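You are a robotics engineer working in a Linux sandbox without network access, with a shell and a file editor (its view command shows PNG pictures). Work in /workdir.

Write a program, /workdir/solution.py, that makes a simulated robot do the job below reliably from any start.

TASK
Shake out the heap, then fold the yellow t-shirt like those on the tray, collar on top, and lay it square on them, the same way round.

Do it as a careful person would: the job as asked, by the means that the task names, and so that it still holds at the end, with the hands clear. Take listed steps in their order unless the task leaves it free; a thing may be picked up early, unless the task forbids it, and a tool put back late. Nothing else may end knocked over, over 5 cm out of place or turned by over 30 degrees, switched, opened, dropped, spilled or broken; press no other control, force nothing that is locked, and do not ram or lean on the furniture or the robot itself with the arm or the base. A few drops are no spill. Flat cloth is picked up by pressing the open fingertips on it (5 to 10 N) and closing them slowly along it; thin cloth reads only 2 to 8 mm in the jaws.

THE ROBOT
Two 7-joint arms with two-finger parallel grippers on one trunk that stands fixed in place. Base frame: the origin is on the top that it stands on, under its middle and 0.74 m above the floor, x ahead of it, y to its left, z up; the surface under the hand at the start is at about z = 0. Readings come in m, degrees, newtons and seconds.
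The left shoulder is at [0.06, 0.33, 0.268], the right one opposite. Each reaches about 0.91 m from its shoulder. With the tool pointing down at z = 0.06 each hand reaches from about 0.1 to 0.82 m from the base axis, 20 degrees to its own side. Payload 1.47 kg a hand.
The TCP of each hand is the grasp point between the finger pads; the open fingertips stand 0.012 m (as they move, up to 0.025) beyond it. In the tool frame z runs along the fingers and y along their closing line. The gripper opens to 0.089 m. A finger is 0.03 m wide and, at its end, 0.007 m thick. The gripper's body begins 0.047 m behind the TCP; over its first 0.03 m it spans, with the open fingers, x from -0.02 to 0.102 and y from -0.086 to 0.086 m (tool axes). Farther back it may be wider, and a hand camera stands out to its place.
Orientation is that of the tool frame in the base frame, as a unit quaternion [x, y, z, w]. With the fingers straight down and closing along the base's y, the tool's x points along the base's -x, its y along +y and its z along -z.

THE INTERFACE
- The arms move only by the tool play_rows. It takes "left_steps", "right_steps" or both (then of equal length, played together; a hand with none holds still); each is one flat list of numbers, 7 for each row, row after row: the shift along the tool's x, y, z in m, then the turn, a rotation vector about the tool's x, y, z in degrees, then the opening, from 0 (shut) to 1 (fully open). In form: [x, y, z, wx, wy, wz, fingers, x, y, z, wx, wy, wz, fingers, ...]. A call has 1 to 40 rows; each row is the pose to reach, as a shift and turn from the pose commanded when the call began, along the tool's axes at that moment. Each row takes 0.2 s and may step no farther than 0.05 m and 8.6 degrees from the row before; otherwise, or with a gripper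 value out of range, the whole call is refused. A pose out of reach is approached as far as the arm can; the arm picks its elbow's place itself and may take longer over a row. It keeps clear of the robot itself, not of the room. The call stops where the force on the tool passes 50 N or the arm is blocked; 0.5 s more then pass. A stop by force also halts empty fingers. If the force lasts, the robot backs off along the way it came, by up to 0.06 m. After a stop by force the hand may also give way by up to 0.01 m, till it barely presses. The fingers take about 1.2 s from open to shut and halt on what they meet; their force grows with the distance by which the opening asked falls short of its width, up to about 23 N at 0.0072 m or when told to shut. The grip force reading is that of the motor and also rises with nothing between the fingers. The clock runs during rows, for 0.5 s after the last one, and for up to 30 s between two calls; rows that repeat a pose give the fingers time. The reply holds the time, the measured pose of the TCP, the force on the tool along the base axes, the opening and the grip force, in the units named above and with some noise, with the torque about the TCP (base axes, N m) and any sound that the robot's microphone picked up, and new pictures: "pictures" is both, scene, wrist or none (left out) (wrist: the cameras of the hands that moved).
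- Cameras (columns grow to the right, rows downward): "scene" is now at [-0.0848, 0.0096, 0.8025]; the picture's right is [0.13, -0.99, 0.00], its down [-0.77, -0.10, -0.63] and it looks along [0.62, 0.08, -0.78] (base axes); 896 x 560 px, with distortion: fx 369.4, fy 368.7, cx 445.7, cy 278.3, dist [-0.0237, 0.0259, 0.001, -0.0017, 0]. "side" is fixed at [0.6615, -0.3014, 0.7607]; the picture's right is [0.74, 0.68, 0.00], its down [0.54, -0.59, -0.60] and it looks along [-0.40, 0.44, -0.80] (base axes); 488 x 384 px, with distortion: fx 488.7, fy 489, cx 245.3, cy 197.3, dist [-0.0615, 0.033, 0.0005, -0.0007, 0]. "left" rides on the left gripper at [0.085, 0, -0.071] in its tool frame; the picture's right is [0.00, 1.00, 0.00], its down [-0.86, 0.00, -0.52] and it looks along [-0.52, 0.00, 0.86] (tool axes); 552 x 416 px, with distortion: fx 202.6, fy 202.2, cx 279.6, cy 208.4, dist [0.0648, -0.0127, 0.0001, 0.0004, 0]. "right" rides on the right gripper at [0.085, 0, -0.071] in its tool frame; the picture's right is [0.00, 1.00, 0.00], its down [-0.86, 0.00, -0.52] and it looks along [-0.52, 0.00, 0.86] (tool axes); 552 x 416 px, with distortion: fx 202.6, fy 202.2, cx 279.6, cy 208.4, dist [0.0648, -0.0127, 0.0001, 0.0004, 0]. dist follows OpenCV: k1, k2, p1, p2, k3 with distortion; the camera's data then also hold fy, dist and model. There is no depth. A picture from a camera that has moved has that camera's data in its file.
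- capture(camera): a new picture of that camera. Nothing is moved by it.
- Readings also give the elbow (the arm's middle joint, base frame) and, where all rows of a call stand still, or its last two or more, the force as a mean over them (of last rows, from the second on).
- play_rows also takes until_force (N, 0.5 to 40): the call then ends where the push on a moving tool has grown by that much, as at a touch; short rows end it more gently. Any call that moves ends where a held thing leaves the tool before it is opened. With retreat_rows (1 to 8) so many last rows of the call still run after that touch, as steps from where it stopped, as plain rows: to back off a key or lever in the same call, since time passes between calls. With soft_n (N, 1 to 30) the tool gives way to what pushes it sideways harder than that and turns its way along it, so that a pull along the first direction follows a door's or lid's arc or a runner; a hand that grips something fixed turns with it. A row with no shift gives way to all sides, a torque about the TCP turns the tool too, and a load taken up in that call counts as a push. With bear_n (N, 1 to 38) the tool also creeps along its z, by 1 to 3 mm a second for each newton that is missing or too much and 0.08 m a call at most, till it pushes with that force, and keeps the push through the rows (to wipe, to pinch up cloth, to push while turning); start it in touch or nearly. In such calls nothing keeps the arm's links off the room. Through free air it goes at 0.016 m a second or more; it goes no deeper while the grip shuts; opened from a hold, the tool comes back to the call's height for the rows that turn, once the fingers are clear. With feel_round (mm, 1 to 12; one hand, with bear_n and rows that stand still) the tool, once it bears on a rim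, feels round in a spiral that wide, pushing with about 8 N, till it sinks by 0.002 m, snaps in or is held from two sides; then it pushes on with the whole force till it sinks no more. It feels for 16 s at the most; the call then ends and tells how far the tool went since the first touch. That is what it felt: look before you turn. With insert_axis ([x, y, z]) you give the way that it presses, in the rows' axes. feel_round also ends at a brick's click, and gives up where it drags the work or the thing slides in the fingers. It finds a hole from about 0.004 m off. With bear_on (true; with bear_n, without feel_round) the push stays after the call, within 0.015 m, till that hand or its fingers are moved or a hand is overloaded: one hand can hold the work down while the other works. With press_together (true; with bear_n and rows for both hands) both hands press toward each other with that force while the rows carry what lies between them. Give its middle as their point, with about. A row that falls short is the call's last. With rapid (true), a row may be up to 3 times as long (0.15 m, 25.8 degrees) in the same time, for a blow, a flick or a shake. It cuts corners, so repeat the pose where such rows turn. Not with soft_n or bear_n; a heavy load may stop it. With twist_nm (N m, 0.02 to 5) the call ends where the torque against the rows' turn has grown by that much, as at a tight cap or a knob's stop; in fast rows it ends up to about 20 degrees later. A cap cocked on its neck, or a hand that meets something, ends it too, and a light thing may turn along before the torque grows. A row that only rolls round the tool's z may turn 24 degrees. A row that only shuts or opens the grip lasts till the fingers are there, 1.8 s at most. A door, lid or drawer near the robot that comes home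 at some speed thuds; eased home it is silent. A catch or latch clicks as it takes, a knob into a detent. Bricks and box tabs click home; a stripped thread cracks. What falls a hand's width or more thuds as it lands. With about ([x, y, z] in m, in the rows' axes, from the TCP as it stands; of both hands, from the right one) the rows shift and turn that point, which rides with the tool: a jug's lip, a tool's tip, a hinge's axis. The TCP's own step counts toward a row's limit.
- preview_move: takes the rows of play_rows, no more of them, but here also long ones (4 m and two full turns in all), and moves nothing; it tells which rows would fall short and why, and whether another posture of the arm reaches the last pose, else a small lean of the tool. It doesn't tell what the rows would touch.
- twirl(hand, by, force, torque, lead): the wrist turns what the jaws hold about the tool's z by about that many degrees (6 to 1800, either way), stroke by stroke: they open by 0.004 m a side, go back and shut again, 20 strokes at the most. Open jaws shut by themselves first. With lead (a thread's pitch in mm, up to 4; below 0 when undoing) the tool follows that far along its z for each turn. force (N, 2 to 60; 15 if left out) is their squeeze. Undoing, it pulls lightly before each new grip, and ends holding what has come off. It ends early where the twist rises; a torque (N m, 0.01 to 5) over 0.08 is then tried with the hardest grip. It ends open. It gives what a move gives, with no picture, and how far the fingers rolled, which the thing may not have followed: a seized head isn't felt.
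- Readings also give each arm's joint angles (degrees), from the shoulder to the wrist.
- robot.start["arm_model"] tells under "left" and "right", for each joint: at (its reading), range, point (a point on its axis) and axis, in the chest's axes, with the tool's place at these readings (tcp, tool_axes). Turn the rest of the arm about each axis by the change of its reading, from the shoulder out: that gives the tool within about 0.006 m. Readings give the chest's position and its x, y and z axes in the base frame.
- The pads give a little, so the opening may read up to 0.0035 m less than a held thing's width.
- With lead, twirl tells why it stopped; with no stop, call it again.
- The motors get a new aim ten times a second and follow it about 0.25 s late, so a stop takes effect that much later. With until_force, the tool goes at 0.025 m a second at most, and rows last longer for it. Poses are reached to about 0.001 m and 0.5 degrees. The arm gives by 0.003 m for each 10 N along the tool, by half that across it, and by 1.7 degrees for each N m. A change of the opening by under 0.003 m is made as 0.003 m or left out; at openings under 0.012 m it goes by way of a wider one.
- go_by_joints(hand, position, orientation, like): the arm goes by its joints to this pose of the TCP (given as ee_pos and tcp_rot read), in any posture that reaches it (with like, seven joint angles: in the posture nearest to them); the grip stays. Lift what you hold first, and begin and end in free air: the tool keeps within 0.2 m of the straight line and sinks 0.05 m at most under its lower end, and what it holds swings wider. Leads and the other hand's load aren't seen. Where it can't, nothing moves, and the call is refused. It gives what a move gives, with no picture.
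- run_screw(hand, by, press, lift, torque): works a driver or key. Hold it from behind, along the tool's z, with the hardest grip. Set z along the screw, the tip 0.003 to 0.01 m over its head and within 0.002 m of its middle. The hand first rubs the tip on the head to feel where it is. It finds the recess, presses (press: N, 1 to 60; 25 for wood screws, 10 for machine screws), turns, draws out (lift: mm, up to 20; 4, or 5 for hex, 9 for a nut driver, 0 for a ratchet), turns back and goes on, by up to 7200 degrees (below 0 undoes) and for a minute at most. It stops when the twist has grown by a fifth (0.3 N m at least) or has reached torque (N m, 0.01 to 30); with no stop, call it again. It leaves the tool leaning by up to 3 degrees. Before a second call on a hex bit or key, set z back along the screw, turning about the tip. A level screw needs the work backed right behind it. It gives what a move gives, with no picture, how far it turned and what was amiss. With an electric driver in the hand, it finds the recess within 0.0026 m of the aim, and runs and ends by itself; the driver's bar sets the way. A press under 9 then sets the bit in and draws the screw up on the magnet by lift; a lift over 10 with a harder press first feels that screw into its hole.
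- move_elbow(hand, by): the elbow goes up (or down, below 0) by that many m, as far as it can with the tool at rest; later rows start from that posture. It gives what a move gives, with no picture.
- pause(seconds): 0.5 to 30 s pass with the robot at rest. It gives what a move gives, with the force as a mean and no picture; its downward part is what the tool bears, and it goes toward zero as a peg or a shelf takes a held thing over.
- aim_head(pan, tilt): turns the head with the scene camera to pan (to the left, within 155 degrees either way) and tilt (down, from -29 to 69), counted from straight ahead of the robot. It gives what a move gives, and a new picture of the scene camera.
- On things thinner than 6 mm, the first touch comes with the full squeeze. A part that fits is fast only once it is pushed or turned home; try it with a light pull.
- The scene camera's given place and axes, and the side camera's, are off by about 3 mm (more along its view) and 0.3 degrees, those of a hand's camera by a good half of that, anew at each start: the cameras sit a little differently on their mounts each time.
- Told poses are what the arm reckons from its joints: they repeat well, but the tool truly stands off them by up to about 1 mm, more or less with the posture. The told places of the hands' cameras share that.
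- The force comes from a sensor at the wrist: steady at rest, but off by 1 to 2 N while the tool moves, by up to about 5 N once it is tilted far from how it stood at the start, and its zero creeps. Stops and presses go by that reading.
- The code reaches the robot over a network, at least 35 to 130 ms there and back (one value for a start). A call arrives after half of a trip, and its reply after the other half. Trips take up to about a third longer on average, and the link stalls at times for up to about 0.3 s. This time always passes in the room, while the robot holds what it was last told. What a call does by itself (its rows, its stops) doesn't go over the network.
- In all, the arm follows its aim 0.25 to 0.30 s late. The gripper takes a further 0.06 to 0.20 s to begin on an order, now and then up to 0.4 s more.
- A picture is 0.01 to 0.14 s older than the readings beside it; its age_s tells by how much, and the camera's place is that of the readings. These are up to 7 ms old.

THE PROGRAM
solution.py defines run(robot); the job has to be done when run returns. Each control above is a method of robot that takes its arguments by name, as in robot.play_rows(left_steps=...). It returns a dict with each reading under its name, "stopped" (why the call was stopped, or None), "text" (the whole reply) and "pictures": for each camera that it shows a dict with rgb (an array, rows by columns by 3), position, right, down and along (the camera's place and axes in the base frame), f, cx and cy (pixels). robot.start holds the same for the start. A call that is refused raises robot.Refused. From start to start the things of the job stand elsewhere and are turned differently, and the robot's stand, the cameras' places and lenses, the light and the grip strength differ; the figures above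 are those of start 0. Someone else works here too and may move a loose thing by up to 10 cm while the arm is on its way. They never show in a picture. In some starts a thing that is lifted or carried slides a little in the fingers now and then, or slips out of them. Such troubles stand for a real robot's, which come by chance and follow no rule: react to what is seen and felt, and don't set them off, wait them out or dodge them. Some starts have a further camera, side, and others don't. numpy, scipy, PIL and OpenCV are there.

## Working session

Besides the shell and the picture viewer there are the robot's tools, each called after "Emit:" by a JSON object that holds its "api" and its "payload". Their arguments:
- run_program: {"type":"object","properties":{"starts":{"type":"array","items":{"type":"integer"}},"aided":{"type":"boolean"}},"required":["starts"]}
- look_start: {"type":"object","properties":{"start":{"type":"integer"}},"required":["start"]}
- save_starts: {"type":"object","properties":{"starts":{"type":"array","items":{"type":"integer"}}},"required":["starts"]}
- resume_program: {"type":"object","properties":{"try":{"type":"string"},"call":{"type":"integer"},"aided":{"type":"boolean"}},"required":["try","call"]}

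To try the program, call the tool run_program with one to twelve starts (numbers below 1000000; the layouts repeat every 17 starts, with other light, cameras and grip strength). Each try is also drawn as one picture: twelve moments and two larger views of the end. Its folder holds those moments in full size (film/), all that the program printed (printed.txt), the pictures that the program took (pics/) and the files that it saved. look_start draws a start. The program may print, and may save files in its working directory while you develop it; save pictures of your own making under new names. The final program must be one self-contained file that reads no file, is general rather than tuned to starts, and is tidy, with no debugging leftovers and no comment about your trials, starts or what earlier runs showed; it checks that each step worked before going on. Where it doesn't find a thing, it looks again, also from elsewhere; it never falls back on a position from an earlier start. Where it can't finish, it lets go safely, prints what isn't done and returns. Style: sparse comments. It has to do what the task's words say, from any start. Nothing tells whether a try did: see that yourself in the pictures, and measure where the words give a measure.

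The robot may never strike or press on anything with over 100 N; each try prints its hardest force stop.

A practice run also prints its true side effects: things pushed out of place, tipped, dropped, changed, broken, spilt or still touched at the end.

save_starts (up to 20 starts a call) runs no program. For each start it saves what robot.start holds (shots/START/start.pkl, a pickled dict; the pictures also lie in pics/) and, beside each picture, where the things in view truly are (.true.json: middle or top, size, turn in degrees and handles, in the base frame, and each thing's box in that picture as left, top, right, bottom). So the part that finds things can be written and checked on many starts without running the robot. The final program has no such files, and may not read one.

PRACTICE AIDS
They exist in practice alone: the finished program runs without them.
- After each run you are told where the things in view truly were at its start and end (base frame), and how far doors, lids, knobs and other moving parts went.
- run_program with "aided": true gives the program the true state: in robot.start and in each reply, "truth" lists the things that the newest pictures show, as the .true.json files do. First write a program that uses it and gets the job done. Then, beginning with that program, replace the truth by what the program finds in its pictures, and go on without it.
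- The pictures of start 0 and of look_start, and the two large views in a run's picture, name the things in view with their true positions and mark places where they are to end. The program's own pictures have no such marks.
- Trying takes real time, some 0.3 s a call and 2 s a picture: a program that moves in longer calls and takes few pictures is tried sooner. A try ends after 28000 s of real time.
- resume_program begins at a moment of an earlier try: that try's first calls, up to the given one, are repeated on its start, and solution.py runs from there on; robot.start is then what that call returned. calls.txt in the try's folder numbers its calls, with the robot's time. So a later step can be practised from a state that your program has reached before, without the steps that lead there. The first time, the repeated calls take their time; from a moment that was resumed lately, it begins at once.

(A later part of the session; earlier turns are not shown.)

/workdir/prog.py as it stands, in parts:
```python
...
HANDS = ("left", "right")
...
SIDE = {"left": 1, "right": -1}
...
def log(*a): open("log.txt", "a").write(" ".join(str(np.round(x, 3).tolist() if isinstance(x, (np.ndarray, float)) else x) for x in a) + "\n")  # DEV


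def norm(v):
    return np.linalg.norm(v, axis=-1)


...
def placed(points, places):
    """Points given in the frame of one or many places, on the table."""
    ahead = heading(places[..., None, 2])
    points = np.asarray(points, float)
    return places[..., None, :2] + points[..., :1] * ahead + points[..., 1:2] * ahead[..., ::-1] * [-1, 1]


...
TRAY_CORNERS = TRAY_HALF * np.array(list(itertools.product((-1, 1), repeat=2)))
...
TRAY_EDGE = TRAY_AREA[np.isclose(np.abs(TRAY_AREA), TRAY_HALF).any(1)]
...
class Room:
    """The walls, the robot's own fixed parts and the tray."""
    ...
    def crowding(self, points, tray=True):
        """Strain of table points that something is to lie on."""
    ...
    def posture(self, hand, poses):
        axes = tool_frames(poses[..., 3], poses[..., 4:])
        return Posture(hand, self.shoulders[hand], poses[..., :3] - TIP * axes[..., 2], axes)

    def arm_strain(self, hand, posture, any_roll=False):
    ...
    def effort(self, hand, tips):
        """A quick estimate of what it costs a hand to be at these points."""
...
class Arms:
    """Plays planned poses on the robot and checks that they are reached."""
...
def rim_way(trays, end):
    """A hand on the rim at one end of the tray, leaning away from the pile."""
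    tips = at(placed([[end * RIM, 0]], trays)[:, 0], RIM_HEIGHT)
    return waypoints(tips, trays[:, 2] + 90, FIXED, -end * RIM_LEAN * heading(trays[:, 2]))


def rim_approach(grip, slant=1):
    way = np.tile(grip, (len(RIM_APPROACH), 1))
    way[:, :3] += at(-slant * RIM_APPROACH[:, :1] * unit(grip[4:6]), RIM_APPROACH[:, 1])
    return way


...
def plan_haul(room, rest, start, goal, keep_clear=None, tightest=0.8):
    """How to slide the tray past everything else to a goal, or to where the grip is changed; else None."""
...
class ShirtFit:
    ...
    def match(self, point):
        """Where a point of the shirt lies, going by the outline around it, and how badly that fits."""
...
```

View /workdir/pics/t.png

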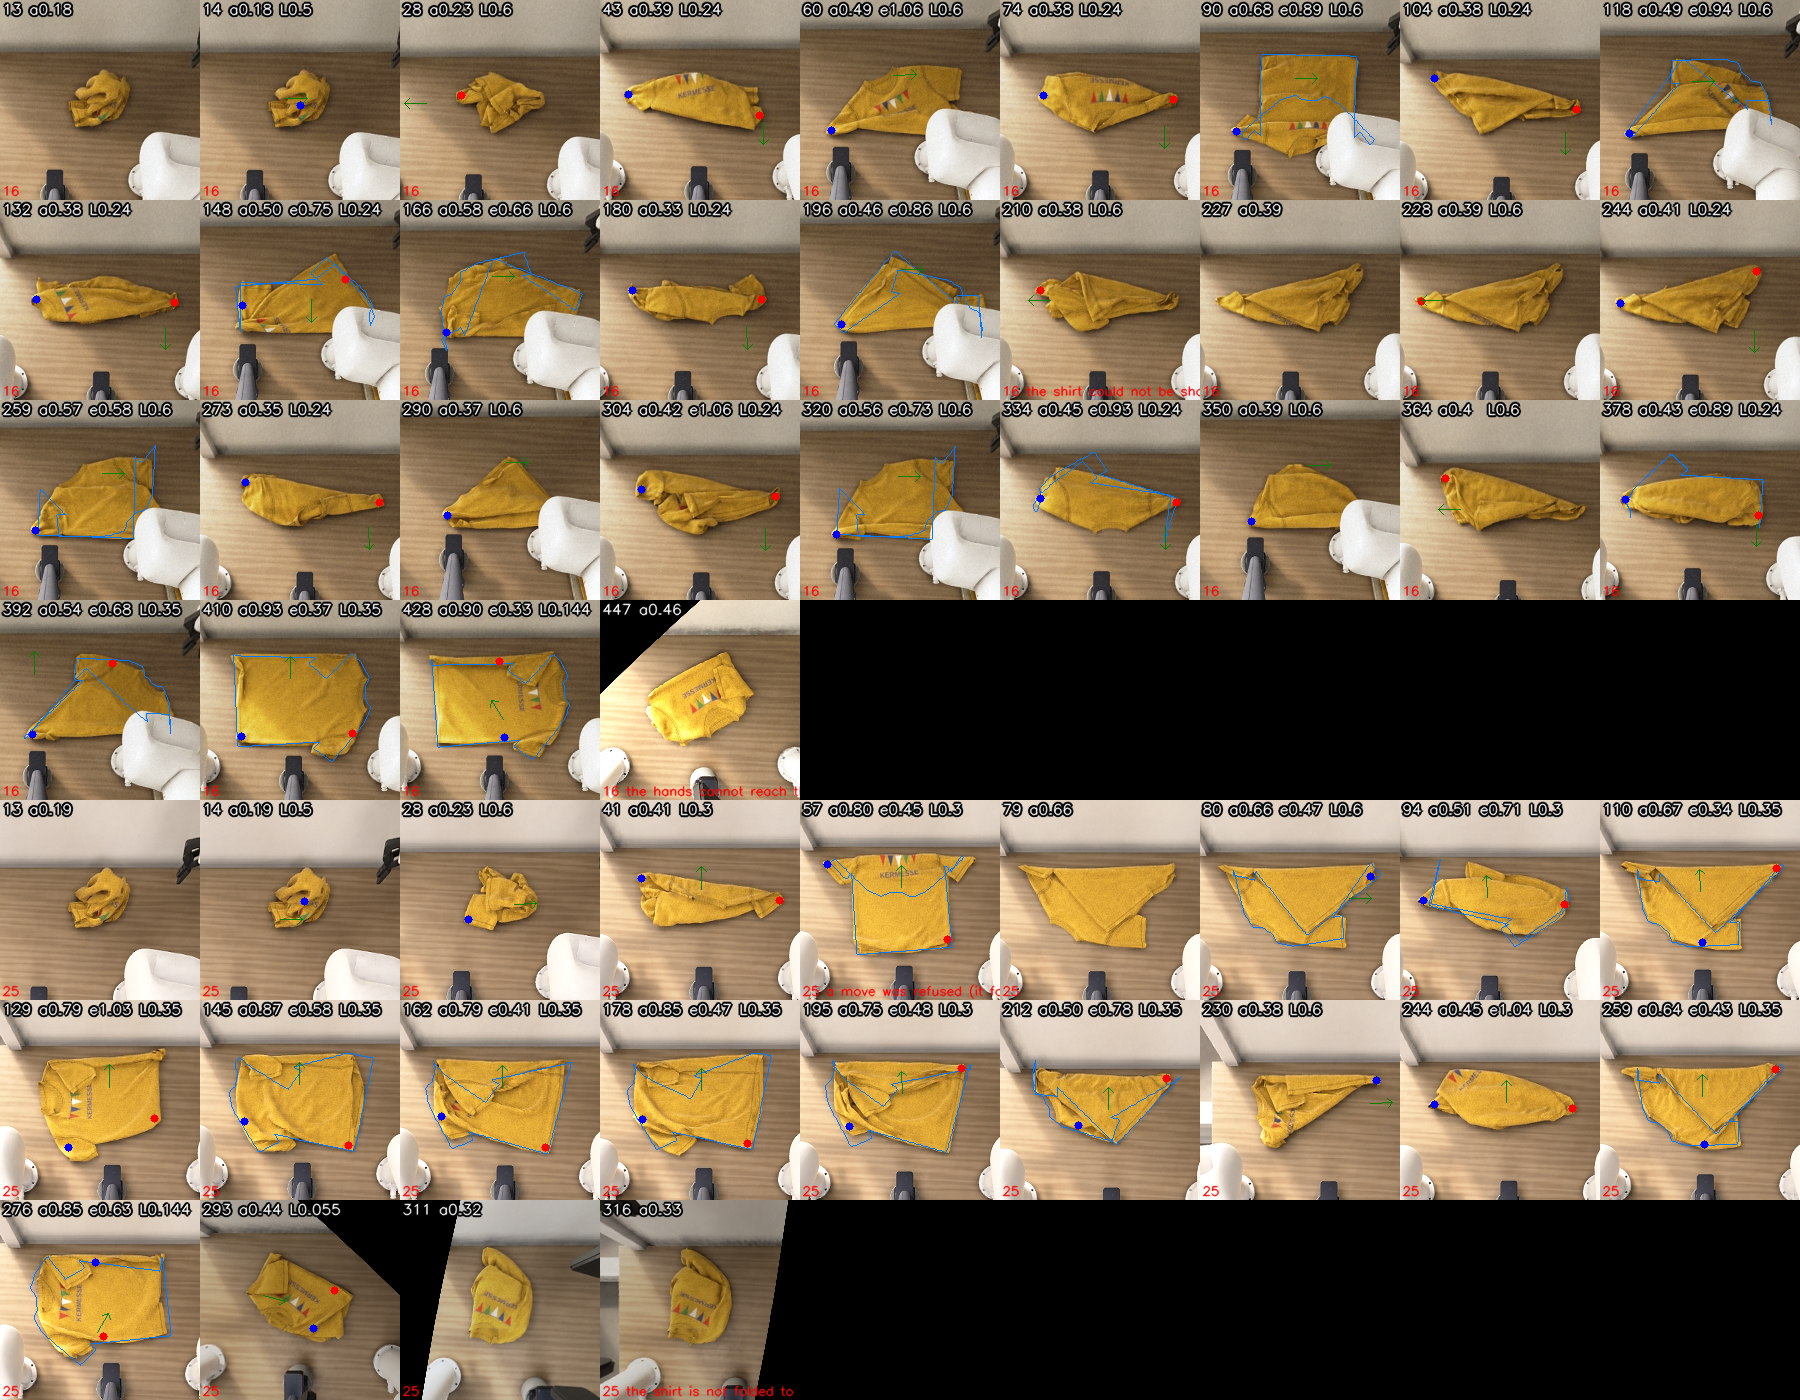

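```bash
cd /workdir; python3 -c "
import cv2,numpy as np,glob
a=cv2.imread('runs/027_start16/pics/080_scene.png'); c=cv2.imread('runs/027_start16/pics/000_scene.png')
f=sorted(glob.glob('runs/027_start16/film/*'))
d=cv2.resize(cv2.imread(f[0]),(896,560)); e=cv2.resize(cv2.imread('runs/027_start16/pics/000_left.png'),(896,560))
cv2.imwrite('pics/t.png',np.vstack([np.hstack([a,e]),np.hstack([c,d])]))"; sed -n 76,86p runs/027_start16/calls.txt; grep -n "237.5" runs/027_start16/log.txt | cut -c 100-700; grep -o "stopped in row 4 (left hand): the force on the tool passed.*" -r runs/027_start16/ | head -3 | cut -c1-400
```

```text
76 224.9 s go_by_joints
77 225.0 s capture
78 226.0 s play_rows
79 229.3 s play_rows
80 233.4 s play_rows
81 235.4 s play_rows
82 236.2 s play_rows
83 237.5 s play_rows
84 237.5 s capture
85 242.3 s play_rows
86 243.7 s play_rows
 -21, 55, -32] stopped in row 4 (left hand): the force on the tool passed its limit at 50 N (the readings
-8, 52, 67] stopped in row 4 (left hand): the force on the tool passed its limit at 50 N (the readings
runs/027_start16/log.txt:stopped in row 4 (left hand): the force on the tool passed its limit at 50 N (the readings
runs/027_start16/log.txt:stopped in row 4 (left hand): the force on the tool passed its limit at 50 N (the readings
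```

View /workdir/pics/t.png

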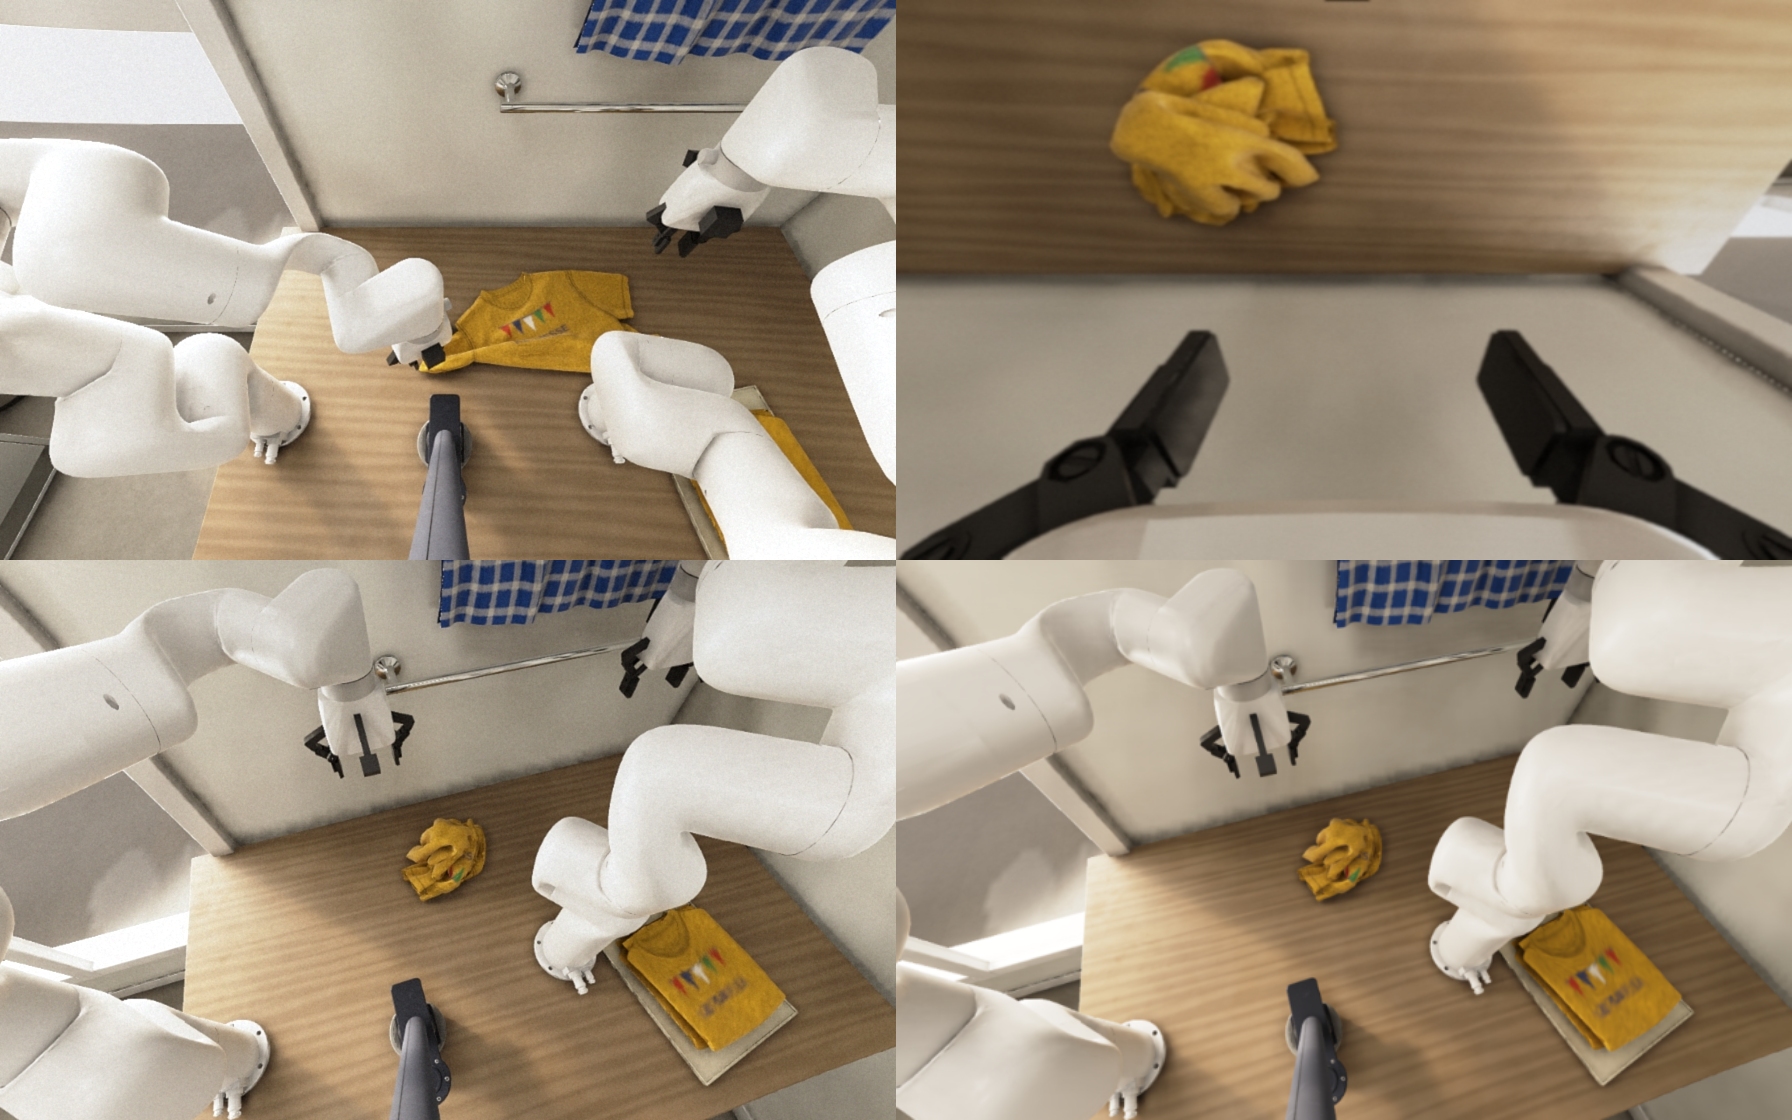

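```bash
cd /workdir; grep -n "^haul\|^rim\|^tray\|^wall\|^edges\|setback\|NOT\|held thing" runs/027_start13/log.txt | cut -c1-210; n=$(grep -n "^short" runs/027_start13/log.txt | head -1 | cut -d: -f1); sed -n "$((n-6)),$((n))p" runs/027_start13/log.txt | cut -c1-250; echo; grep -h "^haul" runs/027_start*/log.txt | awk '{print $2,$3,$NF}' | sort -k3 -n | tr '\n' ';'
```

```text
1:wall 0.348 45.25 0.538
6:edges [0.169, -45.25, 0.972] [0.189, -134.75, 0.268]
11:tray [0.384, -0.526, 46.013] [0.8880000114440918, 0.7049999833106995, 0.46399998664855957, 0.9399999976158142] bunting [0.38, -0.525, 48.113] [1.1440000534057617, 1.121999979019165, 1.1549999713897705, 1.083
193:setback the shirt is not folded to the size of the others
361:haul right 1 [0.384, -0.526, 46.013] [0.556, -0.219, -44.75] 1.157 0.943
365:rim [0.387, -0.523, 46.763] [0.004, 0.0] [0.9480000138282776, 0.02800000086426735, 0.024000000208616257, 0.9240000247955322]
369:    r 467.6 [0.673, -0.305, 0.012] [-105, -17, 5] F [-0.2, 0.3, 2.3] w 0.0000 [4, 60, -8, 56, 11, 82, 102] stopped in row 19 (right hand): the held thing left the tool; the commanded pose is now th
390:rim [0.504, -0.275, -14.03] [-0.022, -0.027] [0.16500000655651093, 0.15299999713897705, 0.11599999666213989, 0.0]
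394:tray [0.516, -0.304, -0.285] [0.9509999752044678, 0.6420000195503235, 0.7080000042915344, 0.7549999952316284] bunting [0.515, -0.299, 1.565] [1.1380000114440918, 1.1299999952316284, 1.1549999713897705, 1.07
396:setback the tray could not be slid to its place
402:NOT DONE the shirt is not folded neatly on the pile
405:NOT DONE the tray is not back in its place
  picture right [('yellow', [[0.385, -0.029, 0.003], [0.341, -0.065, 0.001], [0.317, 0.037, 0.024], [0.28, 0.062, 0.001]], [0.402, -0.009, 0.018], 0.25, 0.048, [0.301, 0.044, 0.015], None), ('folded', None, None, None, None, [0.385, -0.527, 0.039], -
rim [0.387, -0.523, 46.763] [0.004, 0.0] [0.9480000138282776, 0.02800000086426735, 0.024000000208616257, 0.9240000247955322]
    r 459.8 [0.489, -0.414, 0.023] [-44, -13, -13] F [-1.1, 0.6, 0.1] w 0.0144 [2, 20, -7, 124, -15, 50, 50] 
    r 461.9 [0.489, -0.415, 0.007] [-44, -12, -13] F [-0.2, 0.4, 1.8] w 0.0144 [2, 21, -8, 124, -15, 46, 51] 
    r 463.3 [0.489, -0.415, 0.008] [-44, -12, -13] F [-1.6, 0.9, 5.9] w 0.0048 [2, 21, -8, 124, -15, 47, 51] 
    r 467.6 [0.673, -0.305, 0.012] [-105, -17, 5] F [-0.2, 0.3, 2.3] w 0.0000 [4, 60, -8, 56, 11, 82, 102] stopped in row 19 (right hand): the held thing left the tool; the commanded pose is now th
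short right [0.012, 0.018, 0.005, -330.466, -4.582, -8.137] t: 467.6

right 1 0.001;right 1 0.021;right 1 0.035;right -1 0.188;right 1 0.281;right 1 0.29;right 1 0.292;right 1 0.352;right 1 0.42;right 1 0.537;right 1 0.566;right 1 0.571;right 1 0.582;right 1 0.74;right 1 0.742;right 1 0.943;right 1 0.964;right 1 1.108;right 1 1.409;right 1 1.433;
```

```bash
cd /workdir; n=$(grep -n "^haul" runs/027_start15/log.txt | head -1 | cut -d: -f1); sed -n "$((n)),$((n+45))p" runs/027_start15/log.txt | grep -v picture | cut -c1-200
```

```text
haul right 1 [0.411, -0.464, 66.843] [0.498, -0.644, 44.75] 0.429 0.292
  travel 0.1
    r 32.4 [0.484, -0.291, 0.111] [-23, -7, -16] F [-0.5, 0.0, -0.3] w 0.0148 [-7, 8, 20, 124, -19, 62, 48] 
    r 33.7 [0.484, -0.291, 0.11] [-23, -7, -16] F [0.0, 0.2, -0.3] w 0.0148 [11, 7, 2, 124, -17, 61, 46] 
rim [0.412, -0.462, 67.343] [0.002, 0.0] [0.9670000076293945, 0.0, 0.027000000700354576, 0.9190000295639038]
    r 35.4 [0.469, -0.326, 0.023] [-23, -7, -16] F [0.0, 0.6, 0.6] w 0.0148 [9, 14, -1, 132, -21, 46, 47] 
    r 37.0 [0.468, -0.326, 0.008] [-23, -7, -17] F [-0.5, -0.7, -0.1] w 0.0148 [9, 16, -1, 132, -23, 43, 49] stopped in row 1 (right hand): the force on the tool changed by as much as was asked; the 
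    r 38.3 [0.469, -0.326, 0.01] [-23, -7, -17] F [-1.2, -1.1, 4.0] w 0.0000 [9, 16, -1, 132, -23, 44, 49] 
    r 39.9 [0.469, -0.326, 0.01] [-23, -7, -17] F [-0.3, 0.2, -0.3] w 0.0148 [9, 16, -1, 132, -23, 43, 49] 
    r 41.6 [0.484, -0.289, 0.114] [-23, -7, -17] F [-0.5, -0.1, -0.2] w 0.0148 [12, 7, 2, 124, -17, 61, 46] 
rim [0.412, -0.463, 66.843] [-0.001, -0.0] [0.9670000076293945, 0.008999999612569809, 0.017999999225139618, 0.9679999947547913]
haul right 1 [0.412, -0.463, 66.843] [0.498, -0.644, 44.75] 0.425 0.29
  travel 0.3
    r 45.2 [0.486, -0.292, 0.111] [-23, -7, -16] F [-0.5, 0.1, -0.2] w 0.0148 [11, 8, 2, 124, -17, 61, 45] 
rim [0.412, -0.462, 67.343] [0.001, 0.0] [0.9670000076293945, 0.0, 0.05000000074505806, 0.9169999957084656]
    r 46.8 [0.469, -0.326, 0.023] [-23, -7, -17] F [-0.2, 0.1, 0.0] w 0.0148 [9, 14, -1, 132, -22, 46, 48] 
    r 48.5 [0.469, -0.326, 0.008] [-23, -7, -16] F [-1.0, -0.2, 0.1] w 0.0152 [9, 16, -1, 132, -22, 43, 48] stopped in row 1 (right hand): the force on the tool changed by as much as was asked; the 
    r 49.7 [0.469, -0.326, 0.01] [-23, -7, -16] F [-0.9, -1.3, 3.8] w 0.0000 [9, 16, -1, 132, -22, 43, 48] 
    r 51.4 [0.469, -0.326, 0.01] [-23, -7, -16] F [-0.3, 0.0, -0.3] w 0.0148 [9, 16, -1, 132, -22, 44, 48] 
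    r 53.1 [0.484, -0.289, 0.114] [-23, -7, -16] F [0.1, 0.2, -0.3] w 0.0148 [11, 7, 2, 124, -16, 61, 46] 
rim [0.412, -0.462, 67.343] [0.0, 0.0] [0.968999981880188, 0.0, 0.08900000154972076, 0.9179999828338623]
haul right 1 [0.412, -0.462, 67.343] [0.498, -0.644, 44.75] 0.417 0.281
  travel 0.3
    r 56.6 [0.484, -0.289, 0.111] [-23, -7, -17] F [-0.6, 0.1, -0.1] w 0.0148 [11, 7, 2, 124, -17, 61, 46] 
rim [0.411, -0.463, 67.093] [-0.001, 0.0] [0.9700000286102295, 0.009999999776482582, 0.04100000113248825, 0.9549999833106995]
    r 58.4 [0.469, -0.326, 0.022] [-23, -7, -16] F [-0.5, -0.1, -0.1] w 0.0148 [8, 14, -1, 132, -22, 45, 47] 
    r 59.7 [0.469, -0.327, 0.006] [-22, -7, -16] F [-0.6, 0.3, -0.1] w 0.0148 [8, 16, -1, 132, -22, 43, 48] 
    r 61.2 [0.468, -0.331, 0.007] [-23, -7, -17] F [-3.0, -4.9, 3.6] w 0.0048 [9, 16, -1, 132, -23, 43, 49] 
    r 65.0 [0.607, -0.53, 0.008] [-45, -12, -12] F [-3.2, 6.3, 7.8] w 0.0044 [-8, 43, -8, 88, -10, 59, 36] 
    r 66.7 [0.607, -0.53, 0.008] [-45, -12, -12] F [-0.4, 0.4, -0.2] w 0.0148 [-8, 43, -8, 88, -10, 59, 36] 
    r 68.5 [0.635, -0.506, 0.109] [-45, -12, -12] F [-0.8, 0.2, -0.2] w 0.0148 [-6, 40, -8, 76, -10, 74, 36] 
rim [0.506, -0.63, 45.55] [0.016, 0.004] [0.9829999804496765, 0.0, 0.05999999865889549, 0.921999990940094]
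haul right 1 [0.506, -0.63, 45.55] [0.498, -0.644, 44.75] 0.392 0.001
  travel 1.2
    r 71.7 [0.637, -0.497, 0.111] [-44, -12, -13] F [-0.4, 0.1, 0.3] w 0.0148 [-5, 40, -8, 76, -10, 74, 37] 
rim [0.506, -0.631, 45.3] [-0.0, -0.0] [0.9869999885559082, 0.0, 0.03999999910593033, 0.9210000038146973]
    r 73.5 [0.611, -0.525, 0.023] [-44, -13, -13] F [-0.6, 0.1, -0.6] w 0.0148 [-7, 42, -9, 87, -11, 61, 36] 
    r 74.8 [0.609, -0.526, 0.006] [-45, -13, -13] F [-0.5, 0.2, -0.2] w 0.0148 [-7, 44, -9, 87, -11, 59, 38] 
    r 76.1 [0.607, -0.529, 0.007] [-45, -13, -13] F [-5.7, -1.9, 3.9] w 0.0048 [-7, 44, -9, 88, -11, 59, 38] 
```

```bash
cd /workdir; cat > /tmp/t2.py <<'E'
import glob,re,numpy as np
for f in sorted(glob.glob('runs/02[67]*/log.txt')):
    L=open(f).read().split('\n'); out=[]
    for i,l in enumerate(L):
        if l.startswith('haul'):
            R=[m for m in (re.match(r'\s+[rl] \S+ (\[.*?\]) (\[.*?\]) F (\[.*?\]) w (\S+)',x) for x in L[i+1:i+14]) if m]
            for a,b in zip(R,R[1:]):
                if float(b[4])<0.008 and float(a[4])>0.012:
                    lean=np.array(eval(b[2])[1:]); u=lean/np.linalg.norm(lean)
                    out.append('%.1fN %.0fmm z%.0f w%.1f'%(np.array(eval(b[3])[:2])@u,1000*(np.array(eval(b[1])[:2])-eval(a[1])[:2])@u,1000*eval(b[1])[2],1000*float(b[4]))); break
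    if out: print(f[5:17],' | '.join(out))
E
python3 /tmp/t2.py
```

```text
026_start11/ -0.9N -1mm z8 w4.8 | -2.1N -2mm z8 w4.8
026_start12/ -1.2N 0mm z8 w4.9 | 2.9N 1mm z8 w4.9 | 1.0N 1mm z8 w4.9 | 5.6N 2mm z8 w4.9
026_start14/ 1.8N 2mm z8 w4.7 | -2.3N -1mm z7 w4.7 | 3.4N 2mm z7 w4.7 | 0.1N -1mm z30 w0.0 | -0.1N 0mm z7 w4.7
026_start15/ 3.9N 3mm z7 w4.8 | 3.1N 3mm z7 w4.8 | -2.9N -2mm z7 w4.8
026_start22/ 7.1N 3mm z8 w4.8 | 3.7N 2mm z8 w4.8 | 3.3N 2mm z8 w4.8 | 4.9N 3mm z8 w4.8
026_start7/l 4.5N 1mm z8 w4.9 | -1.3N -0mm z7 w4.9 | -1.0N 0mm z8 w4.9
027_start10/ 5.2N 2mm z7 w4.8 | 1.6N -1mm z7 w4.8 | 1.9N 0mm z7 w4.8 | 1.5N 1mm z8 w4.8
027_start13/ 0.4N 0mm z8 w4.8
027_start15/ 1.5N -0mm z10 w0.0 | 1.6N 0mm z10 w0.0 | 5.7N 4mm z7 w4.8 | 5.4N 4mm z7 w4.8 | 5.2N 4mm z7 w4.8 | 5.1N 2mm z7 w4.8
027_start2/l 0.4N 0mm z7 w4.8 | 4.0N 1mm z7 w4.8 | -1.8N -1mm z7 w4.8
027_start22/ -2.1N -2mm z8 w4.8 | 3.6N 0mm z8 w4.8
027_start4/l 4.6N 2mm z7 w4.7 | 0.3N 0mm z7 w4.7
027_start7/l 2.9N 2mm z8 w4.9 | 3.9N 2mm z8 w4.9
```

```bash
cd /workdir; cat > /tmp/t3.py <<'E'
import sys,time; sys.path.insert(0,'/workdir')
from prog import *
sh={h:np.array([0.06,SIDE[h]*0.33,0.268]) for h in HANDS}
r=Room(sh,45.25,0.538); r.right_end=0.972; r.front=-0.268
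class R: start={}
a=Arms(R,r); rest=a.rest
t=np.array([0.516,-0.304,-0.285]); r.tray=t
for goal in ([0.556,-0.219,-44.75],[0.384,-0.526,46.013]):
    goal=np.array(goal); t0=time.time()
    for tt in (0.8,1.1,1.4):
        h=plan_haul(r,rest,t,goal,None,tt); print(goal,tt,h and (h.cost,h.hand,h.end),time.time()-t0)
print(r.crowding(placed(TRAY_EDGE,t),False).max(), r.depth-(placed(TRAY_CORNERS,t)@r.normal))
for hand,end in itertools.product(HANDS,(1,-1)):
    w=rim_way(t[None],end); w=np.vstack([rim_approach(w[0]),w])
    print(hand,end,w[:,:3].round(3).tolist(),r.effort(hand,w[:,:3]).round(2),[r.arm_strain(hand,r.posture(hand,w[:,:6]+np.eye(6)[3]*k)).round(2) for k in (0,180)])
E
python3 /tmp/t3.py
```

```text
[  0.556  -0.219 -44.75 ] 0.8 None 1.9468066692352295
[  0.556  -0.219 -44.75 ] 1.1 None 2.266359567642212
[  0.556  -0.219 -44.75 ] 1.4 None 2.5871646404266357
[ 0.384 -0.526 46.013] 0.8 None 0.29947376251220703
[ 0.384 -0.526 46.013] 1.1 None 0.600938081741333
[ 0.384 -0.526 46.013] 1.4 None 0.904738187789917
0.0 [0.58312138 0.40827016 0.37297935 0.19812813]
left 1 [[0.703, -0.305, 0.112], [0.664, -0.305, 0.022], [0.663, -0.305, 0.006]] [4.   3.94 3.98] [array([10.39,  9.08,  9.04]), array([10.39,  9.08,  9.04])]
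left -1 [[0.329, -0.303, 0.112], [0.368, -0.303, 0.022], [0.369, -0.303, 0.006]] [0.18 0.09 0.09] [array([1.72, 1.71, 1.73]), array([0., 0., 0.])]
right 1 [[0.703, -0.305, 0.112], [0.664, -0.305, 0.022], [0.663, -0.305, 0.006]] [0. 0. 0.] [array([2.08, 0.31, 0.25]), array([2.08, 0.31, 0.25])]
right -1 [[0.329, -0.303, 0.112], [0.368, -0.303, 0.022], [0.369, -0.303, 0.006]] [0.03 0.06 0.07] [array([1.34, 1.19, 2.  ]), array([1.34, 1.19, 2.  ])]
```

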